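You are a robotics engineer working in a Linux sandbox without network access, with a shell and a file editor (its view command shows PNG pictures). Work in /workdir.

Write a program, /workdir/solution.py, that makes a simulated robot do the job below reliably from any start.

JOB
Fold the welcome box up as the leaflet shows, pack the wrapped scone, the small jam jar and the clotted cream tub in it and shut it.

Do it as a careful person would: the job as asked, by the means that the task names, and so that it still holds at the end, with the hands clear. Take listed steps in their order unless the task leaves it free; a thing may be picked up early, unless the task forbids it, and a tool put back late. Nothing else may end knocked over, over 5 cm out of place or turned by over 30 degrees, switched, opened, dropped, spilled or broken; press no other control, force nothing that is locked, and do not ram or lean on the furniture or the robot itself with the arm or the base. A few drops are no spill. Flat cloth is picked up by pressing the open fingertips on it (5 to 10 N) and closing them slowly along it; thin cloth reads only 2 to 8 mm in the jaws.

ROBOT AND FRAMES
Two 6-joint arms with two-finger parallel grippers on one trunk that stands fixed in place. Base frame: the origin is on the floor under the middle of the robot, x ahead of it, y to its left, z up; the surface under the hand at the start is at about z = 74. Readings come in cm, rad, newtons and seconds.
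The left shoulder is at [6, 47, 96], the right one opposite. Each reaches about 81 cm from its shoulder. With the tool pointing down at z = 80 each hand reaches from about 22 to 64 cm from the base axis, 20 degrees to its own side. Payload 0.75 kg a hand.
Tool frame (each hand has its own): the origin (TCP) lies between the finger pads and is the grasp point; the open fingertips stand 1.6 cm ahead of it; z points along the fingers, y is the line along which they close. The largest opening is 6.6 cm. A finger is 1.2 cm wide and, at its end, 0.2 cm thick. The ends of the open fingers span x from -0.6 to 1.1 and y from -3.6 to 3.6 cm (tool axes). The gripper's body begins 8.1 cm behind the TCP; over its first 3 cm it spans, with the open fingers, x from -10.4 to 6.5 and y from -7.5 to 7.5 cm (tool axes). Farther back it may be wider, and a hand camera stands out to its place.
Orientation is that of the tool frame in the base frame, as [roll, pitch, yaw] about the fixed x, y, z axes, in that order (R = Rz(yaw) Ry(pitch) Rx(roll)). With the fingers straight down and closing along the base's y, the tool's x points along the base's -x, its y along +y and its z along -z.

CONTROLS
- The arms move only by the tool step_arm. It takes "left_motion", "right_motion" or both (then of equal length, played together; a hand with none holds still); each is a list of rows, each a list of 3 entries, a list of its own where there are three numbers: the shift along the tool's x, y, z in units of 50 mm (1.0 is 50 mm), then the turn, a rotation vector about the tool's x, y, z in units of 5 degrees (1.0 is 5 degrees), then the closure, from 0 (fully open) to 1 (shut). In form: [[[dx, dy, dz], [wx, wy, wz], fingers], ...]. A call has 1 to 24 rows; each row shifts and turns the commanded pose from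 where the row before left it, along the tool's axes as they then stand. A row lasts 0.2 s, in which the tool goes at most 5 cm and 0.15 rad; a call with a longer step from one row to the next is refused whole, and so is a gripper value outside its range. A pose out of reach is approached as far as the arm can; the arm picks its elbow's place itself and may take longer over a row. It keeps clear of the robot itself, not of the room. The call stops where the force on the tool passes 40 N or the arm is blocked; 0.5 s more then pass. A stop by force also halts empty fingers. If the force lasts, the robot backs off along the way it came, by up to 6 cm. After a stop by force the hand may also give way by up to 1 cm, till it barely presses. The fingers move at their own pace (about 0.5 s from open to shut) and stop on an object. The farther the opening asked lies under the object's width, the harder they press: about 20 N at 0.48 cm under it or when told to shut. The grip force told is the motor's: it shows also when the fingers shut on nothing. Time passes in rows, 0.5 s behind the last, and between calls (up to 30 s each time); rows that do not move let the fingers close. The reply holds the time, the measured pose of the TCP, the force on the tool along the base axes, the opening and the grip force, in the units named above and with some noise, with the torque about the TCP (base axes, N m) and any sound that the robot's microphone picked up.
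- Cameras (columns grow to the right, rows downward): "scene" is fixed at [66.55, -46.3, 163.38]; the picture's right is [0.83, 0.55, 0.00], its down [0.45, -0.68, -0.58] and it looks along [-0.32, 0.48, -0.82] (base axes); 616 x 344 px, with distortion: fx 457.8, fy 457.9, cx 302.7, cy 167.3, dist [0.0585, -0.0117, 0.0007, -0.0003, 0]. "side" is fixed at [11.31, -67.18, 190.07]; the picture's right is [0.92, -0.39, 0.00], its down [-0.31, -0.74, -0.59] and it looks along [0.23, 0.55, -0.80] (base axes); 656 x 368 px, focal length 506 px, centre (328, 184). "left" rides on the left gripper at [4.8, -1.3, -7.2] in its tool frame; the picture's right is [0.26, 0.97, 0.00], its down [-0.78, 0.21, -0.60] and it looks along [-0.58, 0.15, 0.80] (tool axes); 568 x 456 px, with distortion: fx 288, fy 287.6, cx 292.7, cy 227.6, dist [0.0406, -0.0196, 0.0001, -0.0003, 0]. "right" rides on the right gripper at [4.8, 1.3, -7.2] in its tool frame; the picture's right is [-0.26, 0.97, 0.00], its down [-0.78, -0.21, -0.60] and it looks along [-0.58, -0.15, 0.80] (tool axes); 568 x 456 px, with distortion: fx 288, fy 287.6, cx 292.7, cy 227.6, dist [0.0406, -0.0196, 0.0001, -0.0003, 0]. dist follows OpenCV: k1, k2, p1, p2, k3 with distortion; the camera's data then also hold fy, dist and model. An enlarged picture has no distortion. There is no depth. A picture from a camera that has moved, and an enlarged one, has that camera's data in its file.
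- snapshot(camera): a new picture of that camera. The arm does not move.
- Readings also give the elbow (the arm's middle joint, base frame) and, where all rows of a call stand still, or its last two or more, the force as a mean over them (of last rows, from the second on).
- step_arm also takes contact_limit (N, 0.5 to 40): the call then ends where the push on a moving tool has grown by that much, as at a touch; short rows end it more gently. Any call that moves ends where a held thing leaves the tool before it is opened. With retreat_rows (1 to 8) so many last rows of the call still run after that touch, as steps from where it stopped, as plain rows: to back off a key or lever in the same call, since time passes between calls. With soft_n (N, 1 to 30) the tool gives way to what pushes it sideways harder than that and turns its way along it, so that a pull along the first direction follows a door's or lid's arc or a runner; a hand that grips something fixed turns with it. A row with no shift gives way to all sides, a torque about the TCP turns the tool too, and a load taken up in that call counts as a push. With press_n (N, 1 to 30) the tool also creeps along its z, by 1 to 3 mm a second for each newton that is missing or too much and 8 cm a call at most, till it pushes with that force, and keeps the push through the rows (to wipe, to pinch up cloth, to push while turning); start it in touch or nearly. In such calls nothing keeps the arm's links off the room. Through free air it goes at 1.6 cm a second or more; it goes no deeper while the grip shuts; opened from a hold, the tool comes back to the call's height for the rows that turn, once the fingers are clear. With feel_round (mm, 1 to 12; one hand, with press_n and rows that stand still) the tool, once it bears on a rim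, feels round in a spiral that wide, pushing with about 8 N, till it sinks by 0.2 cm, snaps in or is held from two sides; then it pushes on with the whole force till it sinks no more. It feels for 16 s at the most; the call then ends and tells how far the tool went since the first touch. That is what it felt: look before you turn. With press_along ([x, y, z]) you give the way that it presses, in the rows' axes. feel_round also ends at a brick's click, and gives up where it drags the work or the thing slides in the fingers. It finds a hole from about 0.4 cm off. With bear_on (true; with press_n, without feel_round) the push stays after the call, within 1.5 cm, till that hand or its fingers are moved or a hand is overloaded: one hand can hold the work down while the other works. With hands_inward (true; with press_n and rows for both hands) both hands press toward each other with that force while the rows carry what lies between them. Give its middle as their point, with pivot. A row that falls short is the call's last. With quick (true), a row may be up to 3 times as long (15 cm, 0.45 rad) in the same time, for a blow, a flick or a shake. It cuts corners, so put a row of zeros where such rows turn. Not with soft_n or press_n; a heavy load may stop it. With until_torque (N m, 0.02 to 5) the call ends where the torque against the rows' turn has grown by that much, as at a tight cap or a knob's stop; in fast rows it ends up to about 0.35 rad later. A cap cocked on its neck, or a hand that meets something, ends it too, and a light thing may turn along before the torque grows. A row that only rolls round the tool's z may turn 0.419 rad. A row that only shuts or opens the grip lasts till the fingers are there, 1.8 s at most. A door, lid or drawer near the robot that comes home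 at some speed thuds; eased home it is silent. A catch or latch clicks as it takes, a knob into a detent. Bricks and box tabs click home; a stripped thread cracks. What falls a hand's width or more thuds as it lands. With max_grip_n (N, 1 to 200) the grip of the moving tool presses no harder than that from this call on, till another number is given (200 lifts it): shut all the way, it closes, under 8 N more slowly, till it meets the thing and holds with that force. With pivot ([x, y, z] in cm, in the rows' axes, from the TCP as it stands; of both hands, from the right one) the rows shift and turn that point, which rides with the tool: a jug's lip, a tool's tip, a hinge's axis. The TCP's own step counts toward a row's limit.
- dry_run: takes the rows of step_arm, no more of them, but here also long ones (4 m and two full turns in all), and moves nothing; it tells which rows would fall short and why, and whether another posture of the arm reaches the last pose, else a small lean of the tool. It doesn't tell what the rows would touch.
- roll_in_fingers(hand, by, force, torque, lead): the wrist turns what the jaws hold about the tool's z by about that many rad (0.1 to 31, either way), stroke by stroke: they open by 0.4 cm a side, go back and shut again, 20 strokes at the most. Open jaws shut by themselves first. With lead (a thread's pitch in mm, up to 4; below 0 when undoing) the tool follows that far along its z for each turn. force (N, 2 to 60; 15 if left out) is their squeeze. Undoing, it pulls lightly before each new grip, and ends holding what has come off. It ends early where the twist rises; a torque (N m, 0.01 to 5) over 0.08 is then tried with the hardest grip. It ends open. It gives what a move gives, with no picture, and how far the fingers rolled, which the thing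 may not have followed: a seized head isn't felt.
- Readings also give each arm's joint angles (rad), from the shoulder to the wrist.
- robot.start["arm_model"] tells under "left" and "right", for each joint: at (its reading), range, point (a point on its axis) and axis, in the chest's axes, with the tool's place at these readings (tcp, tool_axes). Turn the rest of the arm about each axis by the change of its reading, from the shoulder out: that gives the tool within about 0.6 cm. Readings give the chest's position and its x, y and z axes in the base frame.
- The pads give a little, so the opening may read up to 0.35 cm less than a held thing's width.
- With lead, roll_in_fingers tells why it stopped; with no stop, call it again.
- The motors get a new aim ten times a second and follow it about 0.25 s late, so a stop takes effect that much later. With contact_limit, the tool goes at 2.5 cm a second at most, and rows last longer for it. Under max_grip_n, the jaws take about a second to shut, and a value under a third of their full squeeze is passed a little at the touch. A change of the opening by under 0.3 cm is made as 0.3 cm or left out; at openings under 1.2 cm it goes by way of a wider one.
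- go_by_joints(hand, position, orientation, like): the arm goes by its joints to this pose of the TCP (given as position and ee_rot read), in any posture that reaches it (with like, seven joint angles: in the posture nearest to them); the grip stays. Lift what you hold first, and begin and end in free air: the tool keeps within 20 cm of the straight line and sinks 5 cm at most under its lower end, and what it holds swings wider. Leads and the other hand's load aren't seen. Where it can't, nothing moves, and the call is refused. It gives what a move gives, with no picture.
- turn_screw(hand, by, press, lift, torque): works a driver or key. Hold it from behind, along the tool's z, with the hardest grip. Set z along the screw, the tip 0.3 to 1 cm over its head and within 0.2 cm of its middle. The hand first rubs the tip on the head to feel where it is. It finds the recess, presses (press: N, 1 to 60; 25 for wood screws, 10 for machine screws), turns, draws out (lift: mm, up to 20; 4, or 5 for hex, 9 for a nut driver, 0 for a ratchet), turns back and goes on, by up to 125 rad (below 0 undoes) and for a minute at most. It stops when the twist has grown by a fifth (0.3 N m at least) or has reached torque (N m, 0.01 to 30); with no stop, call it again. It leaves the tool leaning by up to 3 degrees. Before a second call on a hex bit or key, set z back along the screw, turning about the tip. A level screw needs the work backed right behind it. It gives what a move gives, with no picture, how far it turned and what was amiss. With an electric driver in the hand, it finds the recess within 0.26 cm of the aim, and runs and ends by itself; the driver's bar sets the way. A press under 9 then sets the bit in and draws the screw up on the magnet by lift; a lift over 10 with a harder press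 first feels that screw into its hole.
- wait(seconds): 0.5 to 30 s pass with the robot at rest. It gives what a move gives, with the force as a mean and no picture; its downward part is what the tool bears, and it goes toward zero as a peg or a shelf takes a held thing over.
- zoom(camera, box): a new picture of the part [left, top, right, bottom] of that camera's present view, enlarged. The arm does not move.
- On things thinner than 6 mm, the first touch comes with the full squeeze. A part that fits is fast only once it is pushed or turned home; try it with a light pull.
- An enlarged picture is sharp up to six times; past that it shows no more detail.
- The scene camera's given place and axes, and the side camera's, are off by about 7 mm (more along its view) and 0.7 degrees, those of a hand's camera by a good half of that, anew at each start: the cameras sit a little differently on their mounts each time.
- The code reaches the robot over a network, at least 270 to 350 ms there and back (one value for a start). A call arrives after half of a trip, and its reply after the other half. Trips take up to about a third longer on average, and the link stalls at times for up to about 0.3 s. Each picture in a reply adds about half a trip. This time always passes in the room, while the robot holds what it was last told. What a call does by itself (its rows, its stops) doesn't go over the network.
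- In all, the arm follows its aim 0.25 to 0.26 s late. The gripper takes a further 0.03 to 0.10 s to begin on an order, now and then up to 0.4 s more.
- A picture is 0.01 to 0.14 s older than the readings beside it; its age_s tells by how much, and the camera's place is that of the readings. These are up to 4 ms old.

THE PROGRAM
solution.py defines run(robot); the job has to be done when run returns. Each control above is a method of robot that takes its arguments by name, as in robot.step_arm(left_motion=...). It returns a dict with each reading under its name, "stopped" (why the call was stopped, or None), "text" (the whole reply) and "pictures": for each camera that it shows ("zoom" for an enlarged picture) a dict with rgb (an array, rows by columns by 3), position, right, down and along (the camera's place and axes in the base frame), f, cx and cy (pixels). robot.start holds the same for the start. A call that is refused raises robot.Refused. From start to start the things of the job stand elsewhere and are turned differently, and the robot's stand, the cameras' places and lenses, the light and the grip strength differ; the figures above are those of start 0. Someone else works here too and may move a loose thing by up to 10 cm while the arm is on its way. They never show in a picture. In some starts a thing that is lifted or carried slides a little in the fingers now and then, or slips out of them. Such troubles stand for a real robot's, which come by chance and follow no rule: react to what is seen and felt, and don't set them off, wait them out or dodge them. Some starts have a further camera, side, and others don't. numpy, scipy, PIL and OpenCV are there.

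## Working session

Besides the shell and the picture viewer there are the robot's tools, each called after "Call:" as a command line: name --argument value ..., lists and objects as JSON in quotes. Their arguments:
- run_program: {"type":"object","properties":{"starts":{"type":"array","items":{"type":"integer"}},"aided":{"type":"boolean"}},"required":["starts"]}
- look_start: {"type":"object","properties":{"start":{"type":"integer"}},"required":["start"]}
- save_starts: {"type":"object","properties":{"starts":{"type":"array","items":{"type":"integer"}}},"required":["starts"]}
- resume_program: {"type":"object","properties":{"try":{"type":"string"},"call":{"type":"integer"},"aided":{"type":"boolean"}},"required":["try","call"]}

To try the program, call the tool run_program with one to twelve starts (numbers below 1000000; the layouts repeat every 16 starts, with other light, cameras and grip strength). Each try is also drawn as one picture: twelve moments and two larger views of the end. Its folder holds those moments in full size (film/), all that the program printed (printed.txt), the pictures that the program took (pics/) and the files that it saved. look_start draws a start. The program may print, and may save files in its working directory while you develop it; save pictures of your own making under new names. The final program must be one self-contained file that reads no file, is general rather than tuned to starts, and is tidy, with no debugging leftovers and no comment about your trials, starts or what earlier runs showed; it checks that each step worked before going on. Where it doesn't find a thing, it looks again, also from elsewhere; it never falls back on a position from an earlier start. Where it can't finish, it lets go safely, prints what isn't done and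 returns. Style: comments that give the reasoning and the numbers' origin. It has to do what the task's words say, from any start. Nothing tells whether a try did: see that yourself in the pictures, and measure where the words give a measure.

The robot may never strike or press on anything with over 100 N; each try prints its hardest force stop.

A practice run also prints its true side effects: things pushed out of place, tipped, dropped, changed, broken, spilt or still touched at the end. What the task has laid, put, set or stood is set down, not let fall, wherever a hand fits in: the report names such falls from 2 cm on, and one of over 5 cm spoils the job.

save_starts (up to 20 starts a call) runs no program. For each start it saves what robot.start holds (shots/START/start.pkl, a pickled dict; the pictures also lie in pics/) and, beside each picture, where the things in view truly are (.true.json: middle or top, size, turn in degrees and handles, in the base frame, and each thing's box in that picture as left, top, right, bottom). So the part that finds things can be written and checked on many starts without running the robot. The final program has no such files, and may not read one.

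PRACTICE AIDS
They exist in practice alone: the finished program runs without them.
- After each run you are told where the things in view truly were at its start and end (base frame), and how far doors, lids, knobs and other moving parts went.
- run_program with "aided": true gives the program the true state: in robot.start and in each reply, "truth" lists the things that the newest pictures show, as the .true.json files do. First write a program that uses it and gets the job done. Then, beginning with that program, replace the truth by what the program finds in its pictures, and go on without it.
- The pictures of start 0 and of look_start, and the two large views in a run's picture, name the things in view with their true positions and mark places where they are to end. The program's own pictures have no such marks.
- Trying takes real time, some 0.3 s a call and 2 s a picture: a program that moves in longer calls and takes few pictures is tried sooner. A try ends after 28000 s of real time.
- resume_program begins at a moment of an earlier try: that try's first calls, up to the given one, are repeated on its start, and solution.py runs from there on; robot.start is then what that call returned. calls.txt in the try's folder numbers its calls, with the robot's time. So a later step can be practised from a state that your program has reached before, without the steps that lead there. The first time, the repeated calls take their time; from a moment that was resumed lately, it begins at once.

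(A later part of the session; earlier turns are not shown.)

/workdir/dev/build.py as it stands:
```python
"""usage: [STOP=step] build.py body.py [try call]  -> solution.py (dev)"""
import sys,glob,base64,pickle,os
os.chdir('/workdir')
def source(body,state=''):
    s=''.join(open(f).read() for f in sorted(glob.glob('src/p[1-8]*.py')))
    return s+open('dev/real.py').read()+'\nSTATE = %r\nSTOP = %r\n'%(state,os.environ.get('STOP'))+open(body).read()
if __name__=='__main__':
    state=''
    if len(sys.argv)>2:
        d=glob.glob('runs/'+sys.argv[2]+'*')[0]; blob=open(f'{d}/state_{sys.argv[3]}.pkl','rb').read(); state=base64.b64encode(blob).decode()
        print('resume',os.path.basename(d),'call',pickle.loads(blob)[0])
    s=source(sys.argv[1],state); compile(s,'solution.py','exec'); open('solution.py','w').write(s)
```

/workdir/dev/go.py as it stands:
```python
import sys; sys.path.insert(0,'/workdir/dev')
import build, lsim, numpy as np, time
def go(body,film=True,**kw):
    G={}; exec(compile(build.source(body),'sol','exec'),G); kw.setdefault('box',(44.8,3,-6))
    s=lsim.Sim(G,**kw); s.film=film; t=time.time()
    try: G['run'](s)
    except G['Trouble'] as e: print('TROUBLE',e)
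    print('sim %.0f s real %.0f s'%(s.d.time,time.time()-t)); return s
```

```bash
cd /workdir; cat src/p4_eyes.py src/p4b_items.py | head -380
```

```text
# ---------------------------------------------------------------- pictures

class Picture:
    """A camera's picture, with the camera's place p and its axes R (right, down, along)."""

    def __init__(self, data, pose=None):
        self.p, self.R = pose or given_pose(data)
        self.focal = np.array([data["f"], data.get("fy", data["f"])], float)
        self.centre = np.array([data["cx"], data["cy"]], float)
        self.dist = np.array(data.get("dist", np.zeros(5)), float)
        self.rgb = cv2.GaussianBlur(np.asarray(data["rgb"], np.float32), (0, 0), 0.6)
        self.kind = card_or_wood(self.rgb)
        # Card reflects about four times as much blue as the wood and as its own cut edges do.
        self.blue = self.rgb[..., 2].copy()
        dark = self.rgb.max(2) < 0.23 * np.percentile(self.rgb[..., 0], 97)
        self.robot = cv2.dilate(cv2.morphologyEx(np.float32(dark), cv2.MORPH_OPEN, np.ones((6, 6))), np.ones((9, 9)))

    def project(self, points):
        local = (np.asarray(points, float) - self.p) @ self.R
        x, y = np.moveaxis(local[..., :2] / np.maximum(local[..., 2:], 0.1), -1, 0)
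        r2, (k1, k2, p1, p2, k3) = np.minimum(x * x + y * y, 2.5), self.dist
        k = 1 + r2 * (k1 + r2 * (k2 + r2 * k3))
        return np.stack([x * k + 2 * p1 * x * y + p2 * (r2 + 2 * x * x),
                         y * k + p1 * (r2 + 2 * y * y) + 2 * p2 * x * y], -1) * self.focal + self.centre

    def rays(self, pixels):
        plain = ((np.asarray(pixels, float) - self.centre) / self.focal).reshape(-1, 1, 2)
        plain = cv2.undistortPoints(plain, np.eye(3), self.dist).reshape(-1, 2)
        return np.c_[plain, np.ones(len(plain))] @ self.R.T

    def at_height(self, points, height=0.0):
        """Where the lines of sight through these points meet a level so far above the table."""
        rays = np.asarray(points, float) - self.p
        return self.p + rays * (TABLE + height - self.p[2]) / np.minimum(rays[..., 2:], -0.1)

    def holds(self, pixels, margin=2):
        return np.all((pixels > margin) & (pixels < np.array(self.rgb.shape[1::-1]) - 1 - margin), -1)


def given_pose(data):
    return np.array(data["position"], float), nearest_rotation(np.array([data["right"], data["down"], data["along"]]).T)


def sample(image, pixels):
    """The image at a table of pixel positions; zero outside it."""
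    pixels = np.clip(pixels, -10, 2000).astype(np.float32)
    return cv2.remap(image, pixels[..., 0], pixels[..., 1], cv2.INTER_LINEAR)


def card_or_wood(rgb):
    """+1 for card, -1 for the table's wood and 0 for what is neither, such as the dark robot.
    Card reflects about 0.9 times as much green as red and the wood about 0.7 times, in light and shade."""
    red, green, blue = np.moveaxis(rgb + 1, -1, 0)
    ratio = green / red
    card = np.clip((ratio - 0.80) / 0.04, 0, 1) * np.clip((green - 60) / 30, 0, 1) * (blue < green) * (ratio < 1.04)
    wood = np.clip((0.82 - ratio) / 0.04, 0, 1) * np.clip((red - 35) / 15, 0, 1)
    return (card - wood).astype(np.float32)


# A map of the table: base x by base y, in cells of 0.4 cm.
CELL = 0.4
MAP = np.moveaxis(np.mgrid[5:85:CELL, -60:80:CELL, TABLE:TABLE + 1][..., 0], 0, -1)


def cells(points):
    """Column and row on the map."""
    return ((np.asarray(points)[..., :2] - MAP[0, 0, :2]) / CELL)[..., ::-1]


# ---------------------------------------------------------------- seeing the box

def edge_samples():
    """Points every 0.6 cm along the panels' outlines: panel, place on the blank, way out of the
    panel, and whether the edge is a cut one rather than a crease."""
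    rows, outlines = [], [np.float32(outline) for _, outline, _, _ in PANELS.values()]
    for index, corners in enumerate(outlines):
        for a, b in zip(corners, np.roll(corners, -1, 0)):
            length, out = np.linalg.norm(b - a), unit([b[1] - a[1], a[0] - b[0]])
            out *= np.sign(out @ (a - corners.mean(0)))
            for at in a + np.outer(np.arange(0.35, length - 0.3, 0.6), b - a) / length:
                # The inner wall's tabs and the flap's thumb notch are not part of the outlines.
                if not (at[1] < -19.1 and 2.6 < abs(at[0]) < 6.8 or at[1] > 33 and abs(at[0]) < 1.8):
                    cut = all(cv2.pointPolygonTest(other, tuple(at + 0.05 * out), False) < 0 for other in outlines)
                    rows.append((index, *at, BOARD / 2, *out, 0, cut))
    rows = np.array(rows)
    return rows[:, 0].astype(int), rows[:, 1:4], rows[:, 4:7], rows[:, 7] > 0


def lineage(name):
    return [name] + lineage(PANELS[name][0]) if name != "base" else []


EDGE_PANEL, EDGE_AT, EDGE_OUT, EDGE_CUT = edge_samples()
CORNERS = np.array([(*at, BOARD / 2) for _, outline, _, _ in PANELS.values() for at in outline])
CORNER_PANEL = np.repeat(range(len(PANELS)), [len(outline) for _, outline, _, _ in PANELS.values()])
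# Which creases (columns) carry which panels (rows).
CARRIES = np.array([[crease in lineage(name) for crease in PANELS] for name in PANELS])


def placings(box):
    """All panels' rotations and shifts from the flat blank to the base frame."""
    R, t = map(np.array, zip(*map(box.placing, PANELS)))
    return box.axes @ R, box.point(t)


def outline_points(box):
    R, t = placings(box)
    return np.einsum("nij,nj->ni", R[EDGE_PANEL], EDGE_AT) + t[EDGE_PANEL]


def card_depth(placed, eye, rays):
    """How many times its length each ray goes until it meets card; infinite where it does not."""
    depth = np.full(len(rays), np.inf)
    for R, t, (_, outline, _, _) in zip(*placed, PANELS.values()):
        start, way, corners = (eye - t) @ R, rays @ R, np.array(outline)
        reach = (BOARD / 2 - start[2]) / np.where(np.abs(way[:, 2]) < 1e-6, 1e-6, way[:, 2])
        normals = (np.roll(corners, -1, 0) - corners)[:, ::-1] * (1, -1)
        sides = normals @ (start[:2] + reach[:, None] * way[:, :2]).T - np.sum(normals * corners, 1, keepdims=True)
        hit = (np.all(sides > 0, 0) | np.all(sides < 0, 0)) & (reach > 0)
        depth[hit] = np.minimum(depth, reach)[hit]
    return depth


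def search_box(picture, box, reach, turn):
    """Slides and turns the box's silhouette over the map, by so many cm and degrees at most.
    Gives the best place and the share of the silhouette and its surroundings that bears it out."""
    seen = sample(picture.kind, picture.project(MAP))
    best, margin = (-1, box), int(reach / CELL) + 1
    for yaw in box.yaw + np.arange(-turn, turn + 0.1, 2.0):
        turned = Box(*box.origin[:2], yaw, box.folds)
        shape = np.zeros(MAP.shape[:2], np.uint8)
        for name, (_, outline, _, _) in PANELS.items():
            corners = picture.at_height(turned.point(turned.on(name, np.c_[outline, np.full(len(outline), BOARD)])))
            cv2.fillConvexPoly(shape, np.round(np.clip(cells(corners), -999, 999) * 16).astype(np.int32), 1, shift=4)
        # Only a band of 2 cm on either side of the outline tells where the box is.
        band = np.ones((11, 11), np.uint8)
        pattern = 2.0 * shape - cv2.erode(shape, band) - cv2.dilate(shape, band)
        x, y, w, h = cv2.boundingRect((pattern != 0).astype(np.uint8))
        around = np.pad(seen, margin)[y:y + h + 2 * margin, x:x + w + 2 * margin]
        scores = cv2.matchTemplate(around, pattern[y:y + h, x:x + w].astype(np.float32), cv2.TM_CCORR)
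        _, score, _, at = cv2.minMaxLoc(scores / np.abs(pattern).sum())
        if score > best[0]:
            best = score, Box(*(box.origin[:2] + (np.array(at[::-1]) - margin) * CELL), yaw, box.folds)
    return best[::-1]


def rims(picture, box, every=1):
    """The points where card should give way to the table or to a cut edge, which is brown too:
    their panels, places and pixels, and the way from card to brown in the picture."""
    placed, panel = placings(box), EDGE_PANEL[::every]
    R = placed[0][panel]
    at, out = np.einsum("nij,nj->ni", R, EDGE_AT[::every]) + placed[1][panel], np.einsum("nij,nj->ni", R, EDGE_OUT[::every])
    sight = at - picture.p
    pixel = np.linalg.norm(sight, axis=1, keepdims=True) / picture.focal[0]
    face = -R[:, :, 2] * np.sign(np.sum(R[:, :, 2] * sight, 1, keepdims=True))
    # One pixel's step across the edge and out of the panel, square to the line of sight.
    across = np.cross(sight, np.cross(face, out))
    across *= np.sign(np.sum(across * out, 1, keepdims=True)) * pixel / np.linalg.norm(across, axis=1, keepdims=True)
    near, far = at + face * BOARD / 2, at - face * BOARD / 2
    strip = EDGE_CUT[::every] & (np.sum((far - near) * across, 1) > 1.5 * pixel[:, 0] ** 2)
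    probes = np.array([at, at - 3 * across, at + 3 * across, at + 6 * across])
    depth = card_depth(placed, picture.p, probes.reshape(-1, 3) - picture.p).reshape(4, -1)
    free, card = (1 - depth) * np.linalg.norm(sight, axis=1) < [[0.1], [0.6], [0.3], [0.3]], depth < np.inf
    first = free[0] & free[1] & free[2] & card[1] & (strip | ~card[2] & ~card[3])
    second = free[0] & free[2] & strip & card[2] & card[3]
    panel, at = np.r_[panel[first], panel[second]], np.r_[near[first], far[second]]
    pixels = picture.project(at)
    along = picture.project(at + 0.05 * np.cross(face, out)[np.r_[np.flatnonzero(first), np.flatnonzero(second)]]) - pixels
    normal = along[:, ::-1] * (1, -1) / (np.linalg.norm(along, axis=1, keepdims=True) + 1e-9)
    normal *= np.sign(np.sum(normal * (picture.project(at + np.r_[across[first], -across[second]]) - pixels), 1, keepdims=True))
    keep = picture.holds(pixels, 5)
    keep[keep] = picture.robot[tuple(np.int32(pixels[keep]).T[::-1])] == 0
    return panel[keep], at[keep], pixels[keep], normal[keep]


def edge_offsets(picture, pixels, normal, reach):
    """How many pixels along each normal the nearest clear step from card to brown lies, or NaN."""
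    if not len(pixels):
        return np.zeros(0)
    steps = np.arange(-reach - 2, reach + 2.1, 0.5)
    line = pixels[:, None] + steps[:, None] * normal[:, None]
    # Lines side by side even out the flutes that show in a cut edge.
    blue = np.mean([sample(picture.blue, line + k * normal[:, None, ::-1] * (1, -1)) for k in (-3, -1.5, 0, 1.5, 3)], 0)
    pale = np.log(blue + 15)
    steps, slope = steps[3:-3], blue[:, 1:-5] - blue[:, 5:-1]
    clear = (pale[:, :-6] - pale[:, 6:] > 0.22) & (sample(picture.robot, line) == 0)[:, 3:-3] & picture.holds(line[:, 3:-3], 3)
    before, peak, after = slope[:, :-2], slope[:, 1:-1], slope[:, 2:]
    found = clear[:, 1:-1] & (peak >= before) & (peak > after)
    offset = steps[1:-1] + 0.25 * (before - after) / np.minimum(before - 2 * peak + after, -1e-3)
    nearest = np.where(found, np.abs(offset), np.inf).argmin(1)
    return np.where(found.any(1), offset[np.arange(len(line)), nearest], np.nan)


def evidence(pictures, box, slack=2.5):
    """How well the pictures bear a box out. Each rim point counts 1 if it is seen in its place and
    -0.3 if not; within the silhouette, card counts for the box and wood against it."""
    total, (R, t) = 0.0, placings(box)
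    corners = np.einsum("nij,nj->ni", R[CORNER_PANEL], CORNERS) + t[CORNER_PANEL]
    for picture in pictures:
        offsets = edge_offsets(picture, *rims(picture, box, 2)[2:], slack)
        total += np.nansum(1 - 0.5 * (offsets / slack) ** 2) - 0.3 * np.isnan(offsets).sum()
        shape, pixels = np.zeros(picture.kind.shape, np.uint8), np.int32(np.clip(picture.project(corners), -999, 1999) * 16)
        for panel in range(len(PANELS)):
            cv2.fillConvexPoly(shape, pixels[CORNER_PANEL == panel], 1, shift=4)
        total += picture.kind[shape > 0].sum() / 60
    return total


def fit_box(pictures, box, doubt, reaches=(10, 6, 4, 3, 2)):
    """Adjusts the box's place and folds to the pictures; doubt tells by how many degrees each
    fold may be off. Gives the box and, for each panel, how many points were expected and found."""
    count = len(PANELS)
    # The place, the folds, and for each picture the camera's turn, its height and the glare in pixels.
    prior = np.r_[2.0, 2.0, 0.1, np.radians([doubt[name] for name in PANELS]), np.tile([0.005] * 3 + [0.12, 0.4], len(pictures))]
    moved = np.zeros(len(prior))
    for reach in reaches:
        (R, t), rows, errors, panels = placings(box), [], [], []
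        hinges = [(0, 0, 0, 0, 0, 0) if crease is None else (*crease, AXIS_Z, out[1], -out[0], 0) for _, _, crease, out in PANELS.values()]
        pivots, axes = np.einsum("nij,nkj->kni", R, np.reshape(hinges, (-1, 2, 3)))
        for k, picture in enumerate(pictures):
            own = slice(3 + count + 5 * k, 8 + count + 5 * k)
            seen = copy(picture)
            seen.p, seen.R = picture.p + UP * moved[own][3], from_vector(moved[own][:3]) @ picture.R
            panel, at, pixels, normal = rims(seen, box)
            rates, J = pixel_rates(seen, at, normal), np.zeros((len(at), len(prior)))
            J[:, :2], J[:, 2] = rates[:, :2], np.cross(at - box.origin, rates)[:, 2]
            J[:, 3:3 + count] = np.einsum("nki,ni->nk", np.cross(axes, at[:, None] - pivots - t), rates) * CARRIES[panel]
            J[:, own] = np.c_[np.cross(rates, at - seen.p), -rates[:, 2], np.ones(len(at))]
            rows.append(J), panels.append(panel), errors.append(edge_offsets(seen, pixels, normal, reach) - moved[own][4])
        J, error, panel = map(np.concatenate, (rows, errors, panels))
        found = ~np.isnan(error)
        step, _ = robust_step(J[found], error[found], max(0.7, reach / 4), prior, moved)
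        moved += step
        box = Box(*(box.origin[:2] + step[:2]), box.yaw + np.degrees(step[2]),
                  {name: box.folds[name] + np.degrees(turn) for name, turn in zip(PANELS, step[3:])})
    return box, np.array([np.bincount(panel, weights, count) for weights in (None, np.abs(error) < 1.3)])


def track(pictures, guesses, worked):
    """Fits the guesses to the pictures, searching round them for the folds that were worked on.
    The first guess is the likeliest. Gives the best box and the share of its rims that was found."""
    placed = max((fit_box(pictures, guess, dict.fromkeys(PANELS, 0.01))[0] for guess in guesses), key=partial(evidence, pictures))
    results = []
    for rank, folds in enumerate({tuple(guess.folds.values()): guess.folds for guess in guesses}.values()):
        def worth(box):
            # Where a panel is hidden and nothing tells, the guess stands.
            return evidence(pictures, box) - 0.15 * sum(abs(box.folds[name] - folds[name]) for name in worked) - 6 * (rank > 0)

        boxes = [placed.but(**folds)] * 2
        for name in worked:
            angles = [a for a in folds[name] + np.arange(-30, 31, 5.0) if a > -3 or name.endswith(" ear")]
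            boxes[1] = max((boxes[1].but(**{name: a}) for a in angles), key=worth)
        # Folds that are told as exactly 0 or 90 degrees are untouched or locked.
        known = {name: angle for name, angle in folds.items() if angle in (0, 90) and name not in worked}
        doubt = {name: 4.0 if name in worked else 0.01 if name in known else 1.0 for name in PANELS}
        for box in boxes:
            box, (expected, found) = fit_box(pictures, box, doubt, (4, 3, 2))
            results.append((worth(box), box.but(**known), found.sum() / (expected.sum() + 15)))
    return max(results, key=lambda result: result[0])[1:]


def pixel_rates(picture, at, normal):
    """How fast points move along their normals in the picture as they move along the base axes."""
    pixels = picture.project(at)
    return np.stack([np.sum((picture.project(at + 0.01 * axis) - pixels) * normal, 1) / 0.01 for axis in np.eye(3)], 1)


def locate_camera(picture, box):
    """Moves the picture's camera until the flat box fits. Gives the covariance of its shift and
    turn, or None if too little of the outline was found."""
    prior, moved = np.array([1.5] * 3 + [0.06] * 3 + [0.5]), np.zeros(7)
    for reach in (20, 12, 7, 4, 3, 3):
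        _, at, pixels, normal = rims(picture, box)
        if len(at) < 40:
            return None
        # The last unknown is how far blur and glare seem to widen the card, in pixels.
        error = edge_offsets(picture, pixels, normal, reach) - moved[6]
        found = ~np.isnan(error)
        rates = pixel_rates(picture, at, normal)
        J = np.c_[-rates, np.cross(rates, at - picture.p), np.ones(len(at))][found]
        step, information = robust_step(J, error[found], max(0.5, reach / 5), prior, moved)
        moved += step
        picture.p, picture.R = picture.p + step[:3], from_vector(step[3:6]) @ picture.R
    close = np.abs(error[found]) < 1
    return np.linalg.inv(information)[:6, :6] if close.sum() >= 40 and close.mean() > 0.8 else None


def robust_step(J, error, scale, prior, moved):
    """A least-squares step that discounts errors beyond the scale, and its information matrix."""
    step = np.zeros(len(prior))
    for _ in range(6):
        weights = 1 / (scale ** 2 + (error - J @ step) ** 2)
        information = J.T @ (weights[:, None] * J) + np.diag(prior ** -2.0)
        step = np.linalg.solve(information, J.T @ (weights * error) - moved / prior ** 2)
    return step, information


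def calibrate(views, box):
    """Fits the joints' offsets, the hand cameras' mounts and the flat box's place to views
    (arm, joint readings, camera pose seen from the box, covariance). Gives the box and each
    view's misfit in standard deviations."""
    arms = list(dict.fromkeys(view[0] for view in views))
    # The readings are some degrees off, the mounts some millimetres and tenths of a degree.
    prior = np.r_[[5.0, 5.0, 5.0], np.tile([0.02, 0.02, 0.02, 0.04, 0.04, 0.06] + [0.3, 0.3, 0.5] + [0.006] * 3, len(arms))]
    # From one pose to the next, the arm's play adds about 0.03 cm and 0.1 degrees.
    play = np.diag([0.03] * 3 + [0.0017] * 3) ** 2
    whiten = [np.linalg.inv(np.linalg.cholesky(view[3] + play)) for view in views]

    def misfits(x):
        placed = Box(*(np.r_[box.origin[:2], box.yaw] + x[:3]), box.folds)
        for arm, values in zip(arms, x[3:].reshape(-1, 12)):
            arm.zero, arm.mount_error = values[:6], values[6:]
        errors = []
        for (arm, q, (p, R), _), white in zip(views, whiten):
            at, axes = arm.camera(q)
            errors.append(white @ np.r_[placed.point(p) - at, to_vector(placed.axes @ R @ axes.T)])
        return placed, np.array(errors)

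    x = least_squares(lambda x: np.r_[misfits(x)[1].ravel(), x / prior], np.zeros(len(prior)),
                      x_scale=prior, loss="soft_l1", f_scale=2).x
    placed, errors = misfits(x)
    return placed, np.sqrt(np.mean(errors ** 2, 1))


# ---------------------------------------------------------------- seeing the food

# Each thing's round label: its radius and its height; and the opening of fingers that hold the thing.
FOOD = {"scone": (1.45, 3.1, 5.47), "jar": (1.75, 3.2, 3.98), "tub": (2.5, 2.6, 4.94)}


def ramp(value, zero, one):
    return np.clip((value - zero) / (one - zero), 0, 1).astype(np.float32)


def spot(picture, name, near, reach, floor=0.0):
    """Looks for a thing within so many cm of a place. Gives a score up to 1, and where it stands.
    The picture is laid out flat at the height of the label, which then is a disc of known size."""
    radius, height, _ = FOOD[name]
    cell = 0.15
    span = np.arange(-reach - 4, reach + 4, cell)
    grid = np.stack(np.meshgrid(near[0] + span, near[1] + span, [TABLE + floor + height], indexing="ij"), -1)[:, :, 0]
    red, green, blue = np.moveaxis(sample(picture.rgb, picture.project(grid)) + 1, -1, 0)

    def share(mask, inner, outer):
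        distance = np.hypot(*np.mgrid[-28:29, -28:29]) * cell
        ring = np.float32((distance >= inner) & (distance < outer))
        return cv2.filter2D(mask, -1, ring / ring.sum())

    pale = ramp(green / red, 0.76, 0.82) * ramp(green, 70, 100)
    yellow = ramp(blue / green, 0.76, 0.68)
    label = pale * yellow if name == "tub" else pale * (1 - yellow)
    label = cv2.morphologyEx(label, cv2.MORPH_CLOSE, cv2.getStructuringElement(cv2.MORPH_ELLIPSE, (7, 7)))
    score = share(label, 0, radius) - share(label, radius + 0.1, radius + 0.5)
    # The white labels are told apart by what is round them: golden crust, or red jam.
    jam = ramp(share(ramp(green / red, 0.5, 0.38) * ramp(red, 25, 40), 1.8, 3.5), 0.0, 0.015)
    if name == "scone":
        crust = share(red * ramp(blue / red, 0.55, 0.45), 1.8, 2.7) / share(red, 0, radius)
        score *= ramp(crust, 0.5, 0.62)
    if name == "jar":
        score *= jam
    score[np.linalg.norm(grid[..., :2] - near, axis=2) > reach] = 0
    best = np.unravel_index(score.argmax(), score.shape)
    weights = label * (np.linalg.norm(grid - grid[best], axis=2) < radius + 0.4) + 1e-9
    return score[best], np.tensordot(weights, grid[..., :2], 2) / weights.sum()
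```

```bash
cd /workdir; cat dev/real.py | head -170; ls runs | tail -20; wc -l dev/lsim.py dev/go.py
```

```text
# ---------------------------------------------------------------- dev only
import pickle, base64
OFFSETS = {5: ([.58, .55, -.01, -1.97, -.62, -.9], [-1.13, .52, -.6, 1.6, 1.73, -4.96]),
           13: ([.47, .49, -.48, -1.7, .25, -1.92], [.14, -.42, .34, -.07, -.44, 1.75])}
NAMES = {'left side': 'near side', 'right side': 'far side', 'front wall': 'front', 'wall top': 'top', 'inner wall': 'inner',
         'back wall': 'back', 'lid': 'lid', 'lid flap': 'flap', 'left lid wing': 'near wing', 'right lid wing': 'far wing',
         'left front ear': 'near front ear', 'left back ear': 'near back ear', 'right front ear': 'far front ear', 'right back ear': 'far back ear'}
SHORT = {v: ''.join(w[0] for w in v.split()) if ' ' in v else v for v in NAMES.values()}


LOG = []
def log(*a):
    with open('log.txt', 'a') as f: print(*a, file=f)


class Counted:
    def __init__(self, robot, n=0):
        self._r, self.n, self.start, self.Refused, self.truth, self.fresh = robot, n, robot.start, robot.Refused, {}, set()
        self.note(robot.start)

    def note(self, r):
        if 'truth' in r:
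            self.fresh = set()
            for t in r['truth']:
                k = t['name'].replace('welcome box ', ''); k = NAMES.get(k, k)
                self.truth[k] = t; self.fresh.add(k)
        for line in r.get('text', '').split('\n'):
            if any(w in line.lower() for w in ('sound', 'click', 'thud', 'heard')): log('   SOUND', line[:150])
        if r.get('stopped'): log('   STOP', r['stopped'])

    def __getattr__(self, name):
        f = getattr(self._r, name)
        def call(**kw):
            self.n += 1
            r = f(**kw); self.note(r); return r
        return call


def true_box(robot):
    if type(robot._r).__name__ == 'Sim': return robot._r.box()
    T = robot.truth; b = T['welcome box']; a = np.radians(b['yaw']); s = 0; w = 0
    for k, loc in (('near side', -8.65), ('far side', 8.65), ('front', -8.17j), ('back', 8.17j)):
        if k in robot.fresh: s += (complex(*T[k]['pivot'][:2]) - complex(*b['centre'][:2])) * np.conj(loc)
    if abs(s) > 200: a = (a + np.angle(s)) / 2
    f = getattr(robot, '__dict__', {}).get('frame') or Box(0, 0, 0)
    return Box(*f.point((*b['centre'][:2], 0))[:2], np.degrees(a) + f.yaw, {k: T[k]['now'] for k in SHORT if k in T})


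def state_text(b, robot=None):
    return 'box(%.1f %.1f %.1f) ' % (*b.origin[:2], b.yaw) + ' '.join('%s%s%.0f' % (SHORT[k], '=' if robot is None or k in robot.fresh else '~', v) for k, v in b.folds.items() if abs(v) > 1.6)


def say(job, tag, arm=None, finger=0):
    robot = job.rig.robot; aided = 'welcome box' in robot.truth; b = true_box(robot) if aided else job.box; t = ''
    if arm is not None:
        p, R = arm.pose(); F = job.rig.reply.get(arm.name + '_wrist_force', [0, 0, 0])
        t = 'tip%s F%s w%.2f ' % (np.round(b.local(p + R @ (TIP + [0, finger * job.rig.opening(arm) / 2, 0])), 2).tolist(), np.round(F @ b.axes).astype(int).tolist(), job.rig.opening(arm))
        if aided: t += state_text(b, robot) + ' t%s' % robot.truth['welcome box']['tilt']
    log('  #%d' % robot.n, tag, t)
    if tag[0] == '!': print('  #%d' % robot.n, getattr(job, 'at', ''), tag[:90])


def note(job, pics, box, share, worked):
    robot = job.rig.robot
    if 'welcome box' not in robot.truth: return log('  #%d look %.2f' % (robot.n, share), state_text(box))
    t = true_box(robot); keep(job, ','.join(worked), pics, found=(*box.origin[:2], box.yaw, box.folds))
    log('  #%d look %.2f err(%.2f %.2f %.1f)' % (robot.n, share, *(box.origin - t.origin)[:2], box.yaw - t.yaw),
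        ' '.join('%s%+.0f' % (SHORT[k], box.folds[k] - v) for k, v in t.folds.items() if abs(box.folds[k] - v) > 3))


def mark(job, tag):
    robot = job.rig.robot
    if type(robot._r).__name__ == 'Sim':
        robot._r.label = tag; return
    job.rig.robot = None
    blob = pickle.dumps((robot.n, robot.truth, to_plain(job)))
    job.rig.robot = robot
    open('state_%d.pkl' % robot.n, 'wb').write(blob)


def to_plain(x, memo=None):
    memo = {} if memo is None else memo
    if type(x).__name__ in globals() and isinstance(globals()[type(x).__name__], type) and hasattr(x, '__dict__') and not isinstance(x, Rotation):
        if id(x) in memo: return ('@ref', id(x))
        memo[id(x)] = 1
        return ('@obj', id(x), type(x).__name__, to_plain(x.__dict__, memo))
    if isinstance(x, dict): return {k: to_plain(v, memo) for k, v in x.items() if k not in ('pictures', 'rgb', 'truth')}
    if isinstance(x, (list, tuple)): return type(x)(to_plain(v, memo) for v in x)
    return x


def from_plain(x, memo=None):
    memo = {} if memo is None else memo
    if isinstance(x, tuple) and x and isinstance(x[0], str) and x[0] == '@ref': return memo[x[1]]
    if isinstance(x, tuple) and x and isinstance(x[0], str) and x[0] == '@obj':
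        o = memo[x[1]] = object.__new__(globals()[x[2]]); o.__dict__.update(from_plain(x[3], memo)); return o
    if isinstance(x, dict): return {k: from_plain(v, memo) for k, v in x.items()}
    if isinstance(x, (list, tuple)): return type(x)(from_plain(v, memo) for v in x)
    return x


def begin(robot, start=5):
    if STATE:
        n, truth, plain = pickle.loads(base64.b64decode(STATE)); job = from_plain(plain)
        job.rig.robot = Counted(robot, n); job.rig.robot.truth = truth | job.rig.robot.truth; job.rig.robot.frame = getattr(job, 'frame', None)
        return job
    job = Job(Counted(robot))
    return job


def true_look(job, *a, **k):
    job.box = true_box(job.rig.robot)
    T = job.rig.robot.truth
    f = getattr(job, 'frame', Box(0, 0, 0))
    job.items = {k: f.point((*T[n]['centre'][:2], 0))[:2] for k, n in (('scone', 'wrapped scone'), ('jar', 'small jam jar'), ('tub', 'clotted cream tub')) if n in T}
    return job.box


def probe(job, arm, ways):
    p0, R0 = arm.aim; rows = []
    for w in ways:
        q, _ = arm.solve(w, arm.posture(w) if arm.posture(w) is not None else arm.q); p, R = arm.chain.pose(q)
        rows.append([(R0.T @ (p - p0) / 5).tolist(), np.degrees(to_vector(R0.T @ R) / 5).tolist(), 1 - w.width / OPEN]); p0, R0 = p, R
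    return job.rig.robot.dry_run(**{arm.name + '_motion': rows})


def set_frame(job):
    job.rig.robot.frame = None
    t = true_box(job.rig.robot); yaw = job.box.yaw - t.yaw
    job.frame = job.rig.robot.frame = Box(*(job.box.origin - about(UP, np.radians(yaw)) @ t.origin)[:2], yaw)


def keep(job, tag, pics, **more):
    t = true_box(job.rig.robot); b = job.box; f = getattr(job, 'frame', Box(0, 0, 0)); T = job.rig.robot.truth
    items = {k: f.point((*T[n]['centre'][:2], T[n]['centre'][2] - TABLE)) for k, n in (('scone', 'wrapped scone'), ('jar', 'small jam jar'), ('tub', 'clotted cream tub')) if n in T}
    pickle.dump(dict(tag=tag, at=getattr(job, 'at', ''), true=(*t.origin[:2], t.yaw, t.folds), fresh=job.rig.robot.fresh, tilt=T['welcome box']['tilt'], guess=(*b.origin[:2], b.yaw, b.folds), items=items,
                     pics=[dict(p=p.p, R=p.R, f=p.focal[0], fy=p.focal[1], cx=p.centre[0], cy=p.centre[1], dist=p.dist, rgb=p.raw) for p in pics], **more),
                open('look_%04d.pkl' % job.rig.robot.n, 'wb'))


_init = Picture.__init__
def _keep_raw(self, data, pose=None):
    _init(self, data, pose); self.raw = np.asarray(data['rgb'], np.uint8)
Picture.__init__ = _keep_raw




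_survey, _attempt = Job.survey, Job.attempt
def dev_survey(job):
    _survey(job)
    if 'welcome box' in job.rig.robot.truth: set_frame(job)
def dev_attempt(job, name, action, outcomes):
    robot = job.rig.robot; job.at = name; mark(job, name)
    log('[%d t=%.0f] %s' % (robot.n, job.rig.reply['time_s'], name))
    if STOP and name.startswith(STOP): raise SystemExit
    _attempt(job, name, action, outcomes)
    if 'welcome box' in robot.truth: log('  =>', state_text(true_box(robot), robot))
Job.survey, Job.attempt = dev_survey, dev_attempt
067_start5
068_start5
069_start5
070_start5
071_start13
071_start5
072_start5
073_start13
073_start5
074_start13
075_start13
076_start13
077_start13
078_start7
079_start5
079_start7
080_start1
080_start2
080_start5
080_start7
  161 dev/lsim.py
    8 dev/go.py
  169 total
```

```bash
cd /workdir; for s in 7 1 2 5; do echo == $s; awk '/raise the front/{p=1} p' runs/080_start$s/log.txt | cut -c1-210 | head -24; done
```

```text
== 7
[487 t=1114] raise the front
  #496 look 0.76 err(0.12 -0.10 0.2) 
  #509 pinched tip[2.51, -16.08, 3.95] F[-5, 0, 2] w0.20 box(37.4 -5.7 0.5) front=21 top=8 inner=6 ns=91 nfe=92 nbe=90 fs=91 ffe=89 fbe=89 t0
  #512 hook tip[2.51, -13.04, 3.44] F[-9, -5, 3] w0.22 box(37.4 -5.7 0.6) front=5 top=10 inner=95 ns=91 nfe=92 nbe=90 fs=91 ffe=89 fbe=89 t0
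  #514 wall tip[2.59, -10.86, 7.02] F[-11, -11, 2] w0.22 box(37.4 -5.7 0.6) front=46 top=5 inner=65 ns=91 nfe=92 nbe=90 fs=91 ffe=89 fbe=89 t0
  #524 look 0.78 err(0.23 -0.07 -0.1) 
  => box(37.4 -5.7 0.7) front=23 inner=54 ns=91 nfe=92 nbe=90 fs=91 ffe=89 fbe=89
[524 t=1209] lock the front
  #531 look 0.73 err(0.07 0.20 0.0) 
   STOP stopped in row 6 (right hand): the force on the tool passed its limit at 40 N (the readings are from after the stop); the commanded pose is now the measured one
  #540 ! stopped in row 6 (right hand): the force on the tool passed its limit at 40 N (the readings are from after the stop); the commanded pose is now the measured one 
  #550 look 0.43 err(0.29 -3.30 -0.3) front+32 top+33 inner+22
  #557 look 0.79 err(0.13 0.06 -0.3) 
  => box(37.3 -2.2 3.3) front=20 inner=66 ns=91 nfe=90 nbe=90 fs=91 ffe=89 fbe=89
[557 t=1282] lock the front
  #568 look 0.81 err(0.06 -0.11 0.2) 
  #573 look 0.70 err(0.09 0.16 0.1) 
   STOP stopped in row 4 (right hand): the force on the tool passed its limit at 40 N (the readings are from after the stop); the commanded pose is now the measured one
  #582 ! stopped in row 4 (right hand): the force on the tool passed its limit at 40 N (the readings are from after the stop); the commanded pose is now the measured one 
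  #592 look 0.41 err(0.37 -3.14 -0.5) front+35 top+34 inner+10
  #599 look 0.79 err(0.29 0.12 -0.3) 
  => box(37.1 -2.2 2.5) front=20 inner=69 ns=90 nfe=92 nbe=90 fs=92 ffe=88 fbe=89
[599 t=1376] lock the front
  #610 look 0.81 err(0.03 -0.03 -0.1) 
== 1
[398 t=936] raise the front
  #407 look 0.74 err(-0.03 -0.09 -0.0) 
  #420 pinched tip[2.44, -15.8, 3.98] F[-1, -3, 2] w0.19 box(37.5 -5.5 0.3) front=23 top=7 inner=5 ns=92 nfe=90 nbe=91 fs=91 ffe=88 fbe=90 t0
  #423 hook tip[2.53, -13.16, 3.34] F[-9, -6, 3] w0.22 box(37.5 -5.5 0.5) front=7 top=10 inner=95 ns=92 nfe=90 nbe=91 fs=91 ffe=88 fbe=90 t0
  #425 wall tip[2.51, -10.82, 6.97] F[-11, -12, 2] w0.22 box(37.5 -5.5 1.0) front=49 top=5 inner=63 ns=92 nfe=90 nbe=91 fs=91 ffe=88 fbe=90 t0
  #435 look 0.77 err(0.06 -0.02 -0.5) 
  => box(37.6 -5.5 1.0) front=25 inner=54 ns=92 nfe=90 nbe=91 fs=91 ffe=88 fbe=90
[435 t=1033] lock the front
  #442 look 0.72 err(-0.08 0.12 -0.3) 
   STOP stopped in row 2 (right hand): the force on the tool passed its limit at 40 N (the readings are from after the stop); the commanded pose is now the measured one
  #451 ! stopped in row 2 (right hand): the force on the tool passed its limit at 40 N (the readings are from after the stop); the commanded pose is now the measured one 
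  #461 look 0.39 err(0.27 0.81 -1.0) inner-7
  #468 look 0.52 err(0.11 0.51 -0.1) inner-6 nbe+4
  => box(37.4 -2.5 2.2) front=25 inner=64 ns=92 nfe=90 nbe=91 fs=91 ffe=88 fbe=89
[468 t=1108] lock the front
  #479 look 0.85 err(0.05 -0.15 0.1) top+3 inner-4
  #484 look 0.65 err(-0.11 0.02 0.1) top+4 inner-3
   STOP stopped in row 6 (right hand): the force on the tool passed its limit at 40 N (the readings are from after the stop); the commanded pose is now the measured one
  #492 ! stopped in row 6 (right hand): the force on the tool passed its limit at 40 N (the readings are from after the stop); the commanded pose is now the measured one 
  #502 look 0.40 err(0.25 -3.24 -0.4) front+33 top+4 inner+27
  #509 look 0.79 err(0.13 -0.01 -0.3) top+4
  => box(37.3 -3.0 2.2) front=22 inner=68 ns=90 nfe=90 nbe=91 fs=91 ffe=88 fbe=89
[509 t=1204] lock the front
  #515 look 0.69 err(0.05 0.01 -0.1) top+4
== 2
[331 t=714] raise the front
  #340 look 0.79 err(0.03 -0.12 -0.0) 
  #353 pinched tip[2.61, -15.86, 3.95] F[-2, -1, 3] w0.20 box(37.7 -5.9 0.6) front=22 top=7 inner=6 ns=92 nfe=89 nbe=89 fs=91 ffe=90 fbe=89 t0
  #356 hook tip[2.55, -12.98, 3.42] F[-9, -6, 2] w0.21 box(37.7 -5.9 0.7) front=6 top=10 inner=94 ns=92 nfe=89 nbe=89 fs=91 ffe=90 fbe=89 t0
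  #358 wall tip[2.58, -10.77, 7.04] F[-10, -11, 2] w0.21 box(37.7 -5.8 0.7) front=49 top=5 inner=63 ns=92 nfe=89 nbe=89 fs=91 ffe=90 fbe=89 t0
  #368 look 0.73 err(-0.10 0.13 0.4) 
  => box(37.8 -5.9 0.7) front=24 inner=53 ns=92 nfe=89 nbe=89 fs=91 ffe=90 fbe=89
[368 t=803] lock the front
  #375 look 0.72 err(-0.03 0.23 0.1) 
  #388 squeezed tip[1.99, -6.8, 2.03] F[-4, 0, 7] w1.36 box(37.7 -5.8 1.3) front=91 top=39 inner=130 ns=92 nfe=90 nbe=89 fs=92 ffe=90 fbe=89 t0
  #395 N14 tip[1.97, -7.33, 1.73] F[-2, 0, 6] w0.88 box(37.8 -5.9 1.3) front=90 top=61 inner=118 ns=92 nfe=90 nbe=89 fs=92 ffe=90 fbe=89 t0
  #397 N20 tip[1.97, -7.35, 1.69] F[-1, 1, 5] w0.88 box(37.8 -5.9 1.2) front=90 top=68 inner=112 ns=92 nfe=90 nbe=89 fs=92 ffe=90 fbe=89 t0
  #399 open tip[-6.58, -7.3, 5.64] F[2, -3, 26] w0.00 box(37.8 -5.9 0.7) front=90 top=71 inner=78 ns=92 nfe=90 nbe=89 fs=92 ffe=90 fbe=89 t0
  #405 R7 tip[6.53, -7.52, 5.79] F[0, -1, 16] w0.00 box(37.8 -5.9 0.7) front=89 top=74 inner=76 ns=92 nfe=90 nbe=89 fs=92 ffe=90 fbe=89 t0
  #407 R14 tip[6.54, -7.54, 5.79] F[-7, -4, 22] w0.00 box(37.8 -5.9 0.7) front=89 top=75 inner=76 ns=92 nfe=90 nbe=89 fs=92 ffe=90 fbe=89 t0
  #409 R21 tip[6.55, -7.55, 5.79] F[0, 1, 34] w0.00 box(37.8 -5.9 0.7) front=89 top=76 inner=76 ns=92 nfe=90 nbe=89 fs=92 ffe=90 fbe=89 t0
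  #419 look 0.67 err(0.02 0.10 0.4) top-9 inner+9
  => box(37.8 -5.9 0.7) front=52 top=44 inner=75 ns=92 nfe=89 nbe=89 fs=92 ffe=89 fbe=89
[419 t=904] lock the front
  #425 look 0.67 err(-0.02 0.17 0.0) top-9 inner+9
  #437 squeezed tip[2.13, -4.71, 2.98] F[-8, -3, 19] w4.55 box(37.8 -5.8 1.3) front=76 top=10 inner=111 ns=92 nfe=89 nbe=89 fs=92 ffe=99 fbe=89 t0
  #444 N14 tip[1.92, -4.57, 2.11] F[-5, 0, 9] w4.56 box(37.9 -5.9 0.5) front=76 top=21 inner=101 ns=92 nfe=89 nbe=89 fs=92 ffe=97 fbe=89 t0
  #446 N20 tip[1.91, -4.62, 2.04] F[-2, 3, 8] w4.55 box(37.9 -5.9 0.6) front=76 top=23 inner=100 ns=92 nfe=89 nbe=89 fs=92 ffe=96 fbe=89 t0
  #448 open tip[-6.72, -7.25, 5.38] F[-4, 13, 23] w0.00 box(38.2 -6.2 -1.4) front=76 top=33 inner=90 ns=92 nfe=89 nbe=89 fs=92 ffe=96 fbe=89 t0
== 5
[312 t=713] raise the front
  #321 look 0.77 err(0.26 -0.07 0.3) 
  #333 pinched tip[2.92, -15.86, 4.01] F[-1, -1, 2] w0.20 box(37.6 -5.7 0.3) front=22 top=7 inner=6 ns=92 nfe=90 nbe=90 fs=90 ffe=88 fbe=90 t0
  #336 hook tip[2.87, -13.09, 3.5] F[-10, -5, 3] w0.20 box(37.6 -5.7 0.3) front=7 top=10 inner=94 ns=92 nfe=90 nbe=90 fs=90 ffe=88 fbe=90 t0
  #338 wall tip[2.89, -10.7, 7.14] F[-11, -12, 2] w0.20 box(37.6 -5.7 0.3) front=50 top=4 inner=62 ns=92 nfe=90 nbe=90 fs=90 ffe=88 fbe=90 t0
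  #348 look 0.76 err(0.17 -0.04 0.6) 
  => box(37.6 -5.7 0.4) front=25 inner=54 ns=92 nfe=90 nbe=90 fs=90 ffe=88 fbe=90
[348 t=804] lock the front
  #355 look 0.72 err(0.19 0.09 -0.0) 
  #368 squeezed tip[2.17, -7.32, 1.97] F[-3, 0, 8] w0.92 box(37.6 -5.7 0.8) front=91 top=52 inner=125 ns=92 nfe=90 nbe=90 fs=91 ffe=90 fbe=90 t0
  #375 N14 tip[2.2, -7.48, 1.83] F[-1, 0, 6] w0.88 box(37.6 -5.7 0.9) front=90 top=66 inner=114 ns=92 nfe=90 nbe=90 fs=91 ffe=90 fbe=90 t0
  #377 N20 tip[2.2, -7.41, 1.79] F[-1, 1, 7] w0.89 box(37.6 -5.8 0.9) front=90 top=71 inner=109 ns=92 nfe=90 nbe=90 fs=91 ffe=90 fbe=90 t0
   SOUND heard: click, click
  #379 open tip[-6.42, -7.54, 5.75] F[1, -3, 27] w0.00 box(37.6 -5.8 0.9) front=90 top=88 inner=93 ns=91 nfe=90 nbe=90 fs=91 ffe=90 fbe=90 t0
  #388 look 0.71 err(0.30 -0.15 0.1) 
  => box(37.6 -5.8 1.0) front=90 top=88 inner=91 ns=91 nfe=90 nbe=90 fs=91 ffe=90 fbe=90
[388 t=891] fold the near wing
  #396 look 0.75 err(0.15 -0.03 0.1) 
  #427 look 0.67 err(0.09 0.00 -0.1) 
  => box(39.1 -11.4 1.1) front=90 top=88 inner=91 ns=91 nw=103 nfe=90 nbe=90 fs=91 ffe~90 fbe=90
[427 t=971] fold the far wing
  #435 look 0.66 err(-0.03 -0.20 0.2) 
  #465 look 0.72 err(0.30 -0.07 0.2) 
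  => box(34.8 -11.6 2.0) front=90 top=88 inner=92 ns=91 nw=103 nfe=90 nbe=90 fs=91 fw~102 ffe=90 fbe=90
```

```bash
cd /workdir; for s in 7 1 2 5; do echo == $s; awk '/raise the front/{exit} /lift the/{p=1} /fold the/{p=0} p' runs/080_start$s/log.txt | grep -v look | cut -c1-170 | head -24; done; for s in 7 1 2 5; do grep -c . runs/080_start$s/log.txt; done; cat runs/080_start5/calls.txt | sed -n 95,125p | cut -c1-150
```

```text
== 7
[173 t=353] lift the far side
   STOP stopped in row 11 (left hand): the held thing left the tool; the commanded pose is now the measured one
  #182 ! stopped in row 11 (left hand): the held thing left the tool; the commanded pose is now the measured one 
  => box(34.9 5.0 -0.2) fs~2
[191 t=399] lift the far side
  => box(33.5 5.4 -0.5) fs=24
[235 t=514] lift the near side
   STOP stopped in row 5 (left hand): the held thing left the tool; the commanded pose is now the measured one
  #253 ! stopped in row 5 (left hand): the held thing left the tool; the commanded pose is now the measured one 
  => box(39.5 5.3 -1.2) fs=90 ffe=-43 fbe~-43
[262 t=577] lift the near side
   STOP stopped in row 15 (left hand): the held thing left the tool; the commanded pose is now the measured one
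  #270 ! stopped in row 15 (left hand): the held thing left the tool; the commanded pose is now the measured one 
  => box(41.0 5.1 -0.5) ns=4 fs~90 ffe=-42 fbe~-43
[279 t=620] lift the near side
  #295 missed tip[-13.72, 9.49, 0.35] F[-8, 10, 15] w4.95 box(39.5 5.5 -1.3) ns=4 fs=90 ffe~-42 fbe=-43 t0
  => box(40.8 5.6 0.5) ns=25 fs~90 ffe=-41 fbe~-43
== 1
[104 t=207] lift the near side
  #110 missed tip[-13.77, 9.39, 0.33] F[-11, 5, 17] w4.75 box(36.7 11.6 -16.0)  t0
  #119 missed tip[-13.35, 9.59, 0.38] F[-14, 7, 19] w4.97 box(36.8 11.6 -16.0)  t0
   STOP stopped in row 12 (left hand): the held thing left the tool; the commanded pose is now the measured one
  #131 ! stopped in row 12 (left hand): the held thing left the tool; the commanded pose is now the measured one 
  => box(39.7 5.0 1.0) ns=3
[140 t=289] lift the near side
  #146 missed tip[-13.72, 9.54, 0.31] F[-9, 12, 14] w4.67 box(40.1 5.0 0.4)  t0
  => box(39.6 5.3 0.2) ns=24
[194 t=426] lift the far side
   STOP stopped in row 12 (left hand): the held thing left the tool; the commanded pose is now the measured one
  #212 ! stopped in row 12 (left hand): the held thing left the tool; the commanded pose is now the measured one 
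  => box(35.7 5.1 -0.0) ns=90 nfe=-39 nbe=-40
[221 t=490] lift the far side
   STOP stopped in row 13 (left hand): the held thing left the tool; the commanded pose is now the measured one
  #229 ! stopped in row 13 (left hand): the held thing left the tool; the commanded pose is now the measured one 
  => box(34.9 5.2 -0.0) ns=90 nfe=-39 nbe~-40 fs~3
[238 t=535] lift the far side
  => box(33.5 5.5 0.2) ns=90 nfe=-39 nbe~-40 fs~24
== 2
[107 t=190] lift the far side
  #113 missed tip[13.6, 9.61, 0.18] F[8, -6, 5] w4.71 box(28.5 6.8 -4.3)  t0
  => box(35.3 5.0 1.5) fs~23
[161 t=321] lift the near side
  => box(39.7 5.2 -0.5) ns=24 fs~90 ffe=-43 fbe~-43
== 5
[97 t=185] lift the near side
  => box(39.5 5.3 1.1) ns=24
[142 t=303] lift the far side
  => box(34.9 5.4 1.2) ns=89 nfe=-42 nbe~-42 fs~24
123
113
108
132
95 181.2 s step_arm
96 185.4 s step_arm
97 185.8 s snapshot
98 190.5 s step_arm
99 193.3 s step_arm
100 195.2 s step_arm
101 196.9 s step_arm
102 199.0 s step_arm
103 201.0 s step_arm
104 203.3 s step_arm
105 206.4 s step_arm
106 211.5 s step_arm
107 216.3 s wait
108 218.4 s step_arm
109 220.5 s step_arm
110 221.9 s step_arm
111 226.7 s step_arm
112 227.0 s snapshot
113 231.8 s step_arm
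114 236.6 s step_arm
115 236.9 s snapshot
116 241.0 s step_arm
117 242.8 s step_arm
118 245.2 s step_arm
119 249.3 s step_arm
120 249.7 s snapshot
121 253.8 s step_arm
122 255.7 s step_arm
123 259.1 s step_arm
124 262.4 s step_arm
125 264.5 s step_arm
```

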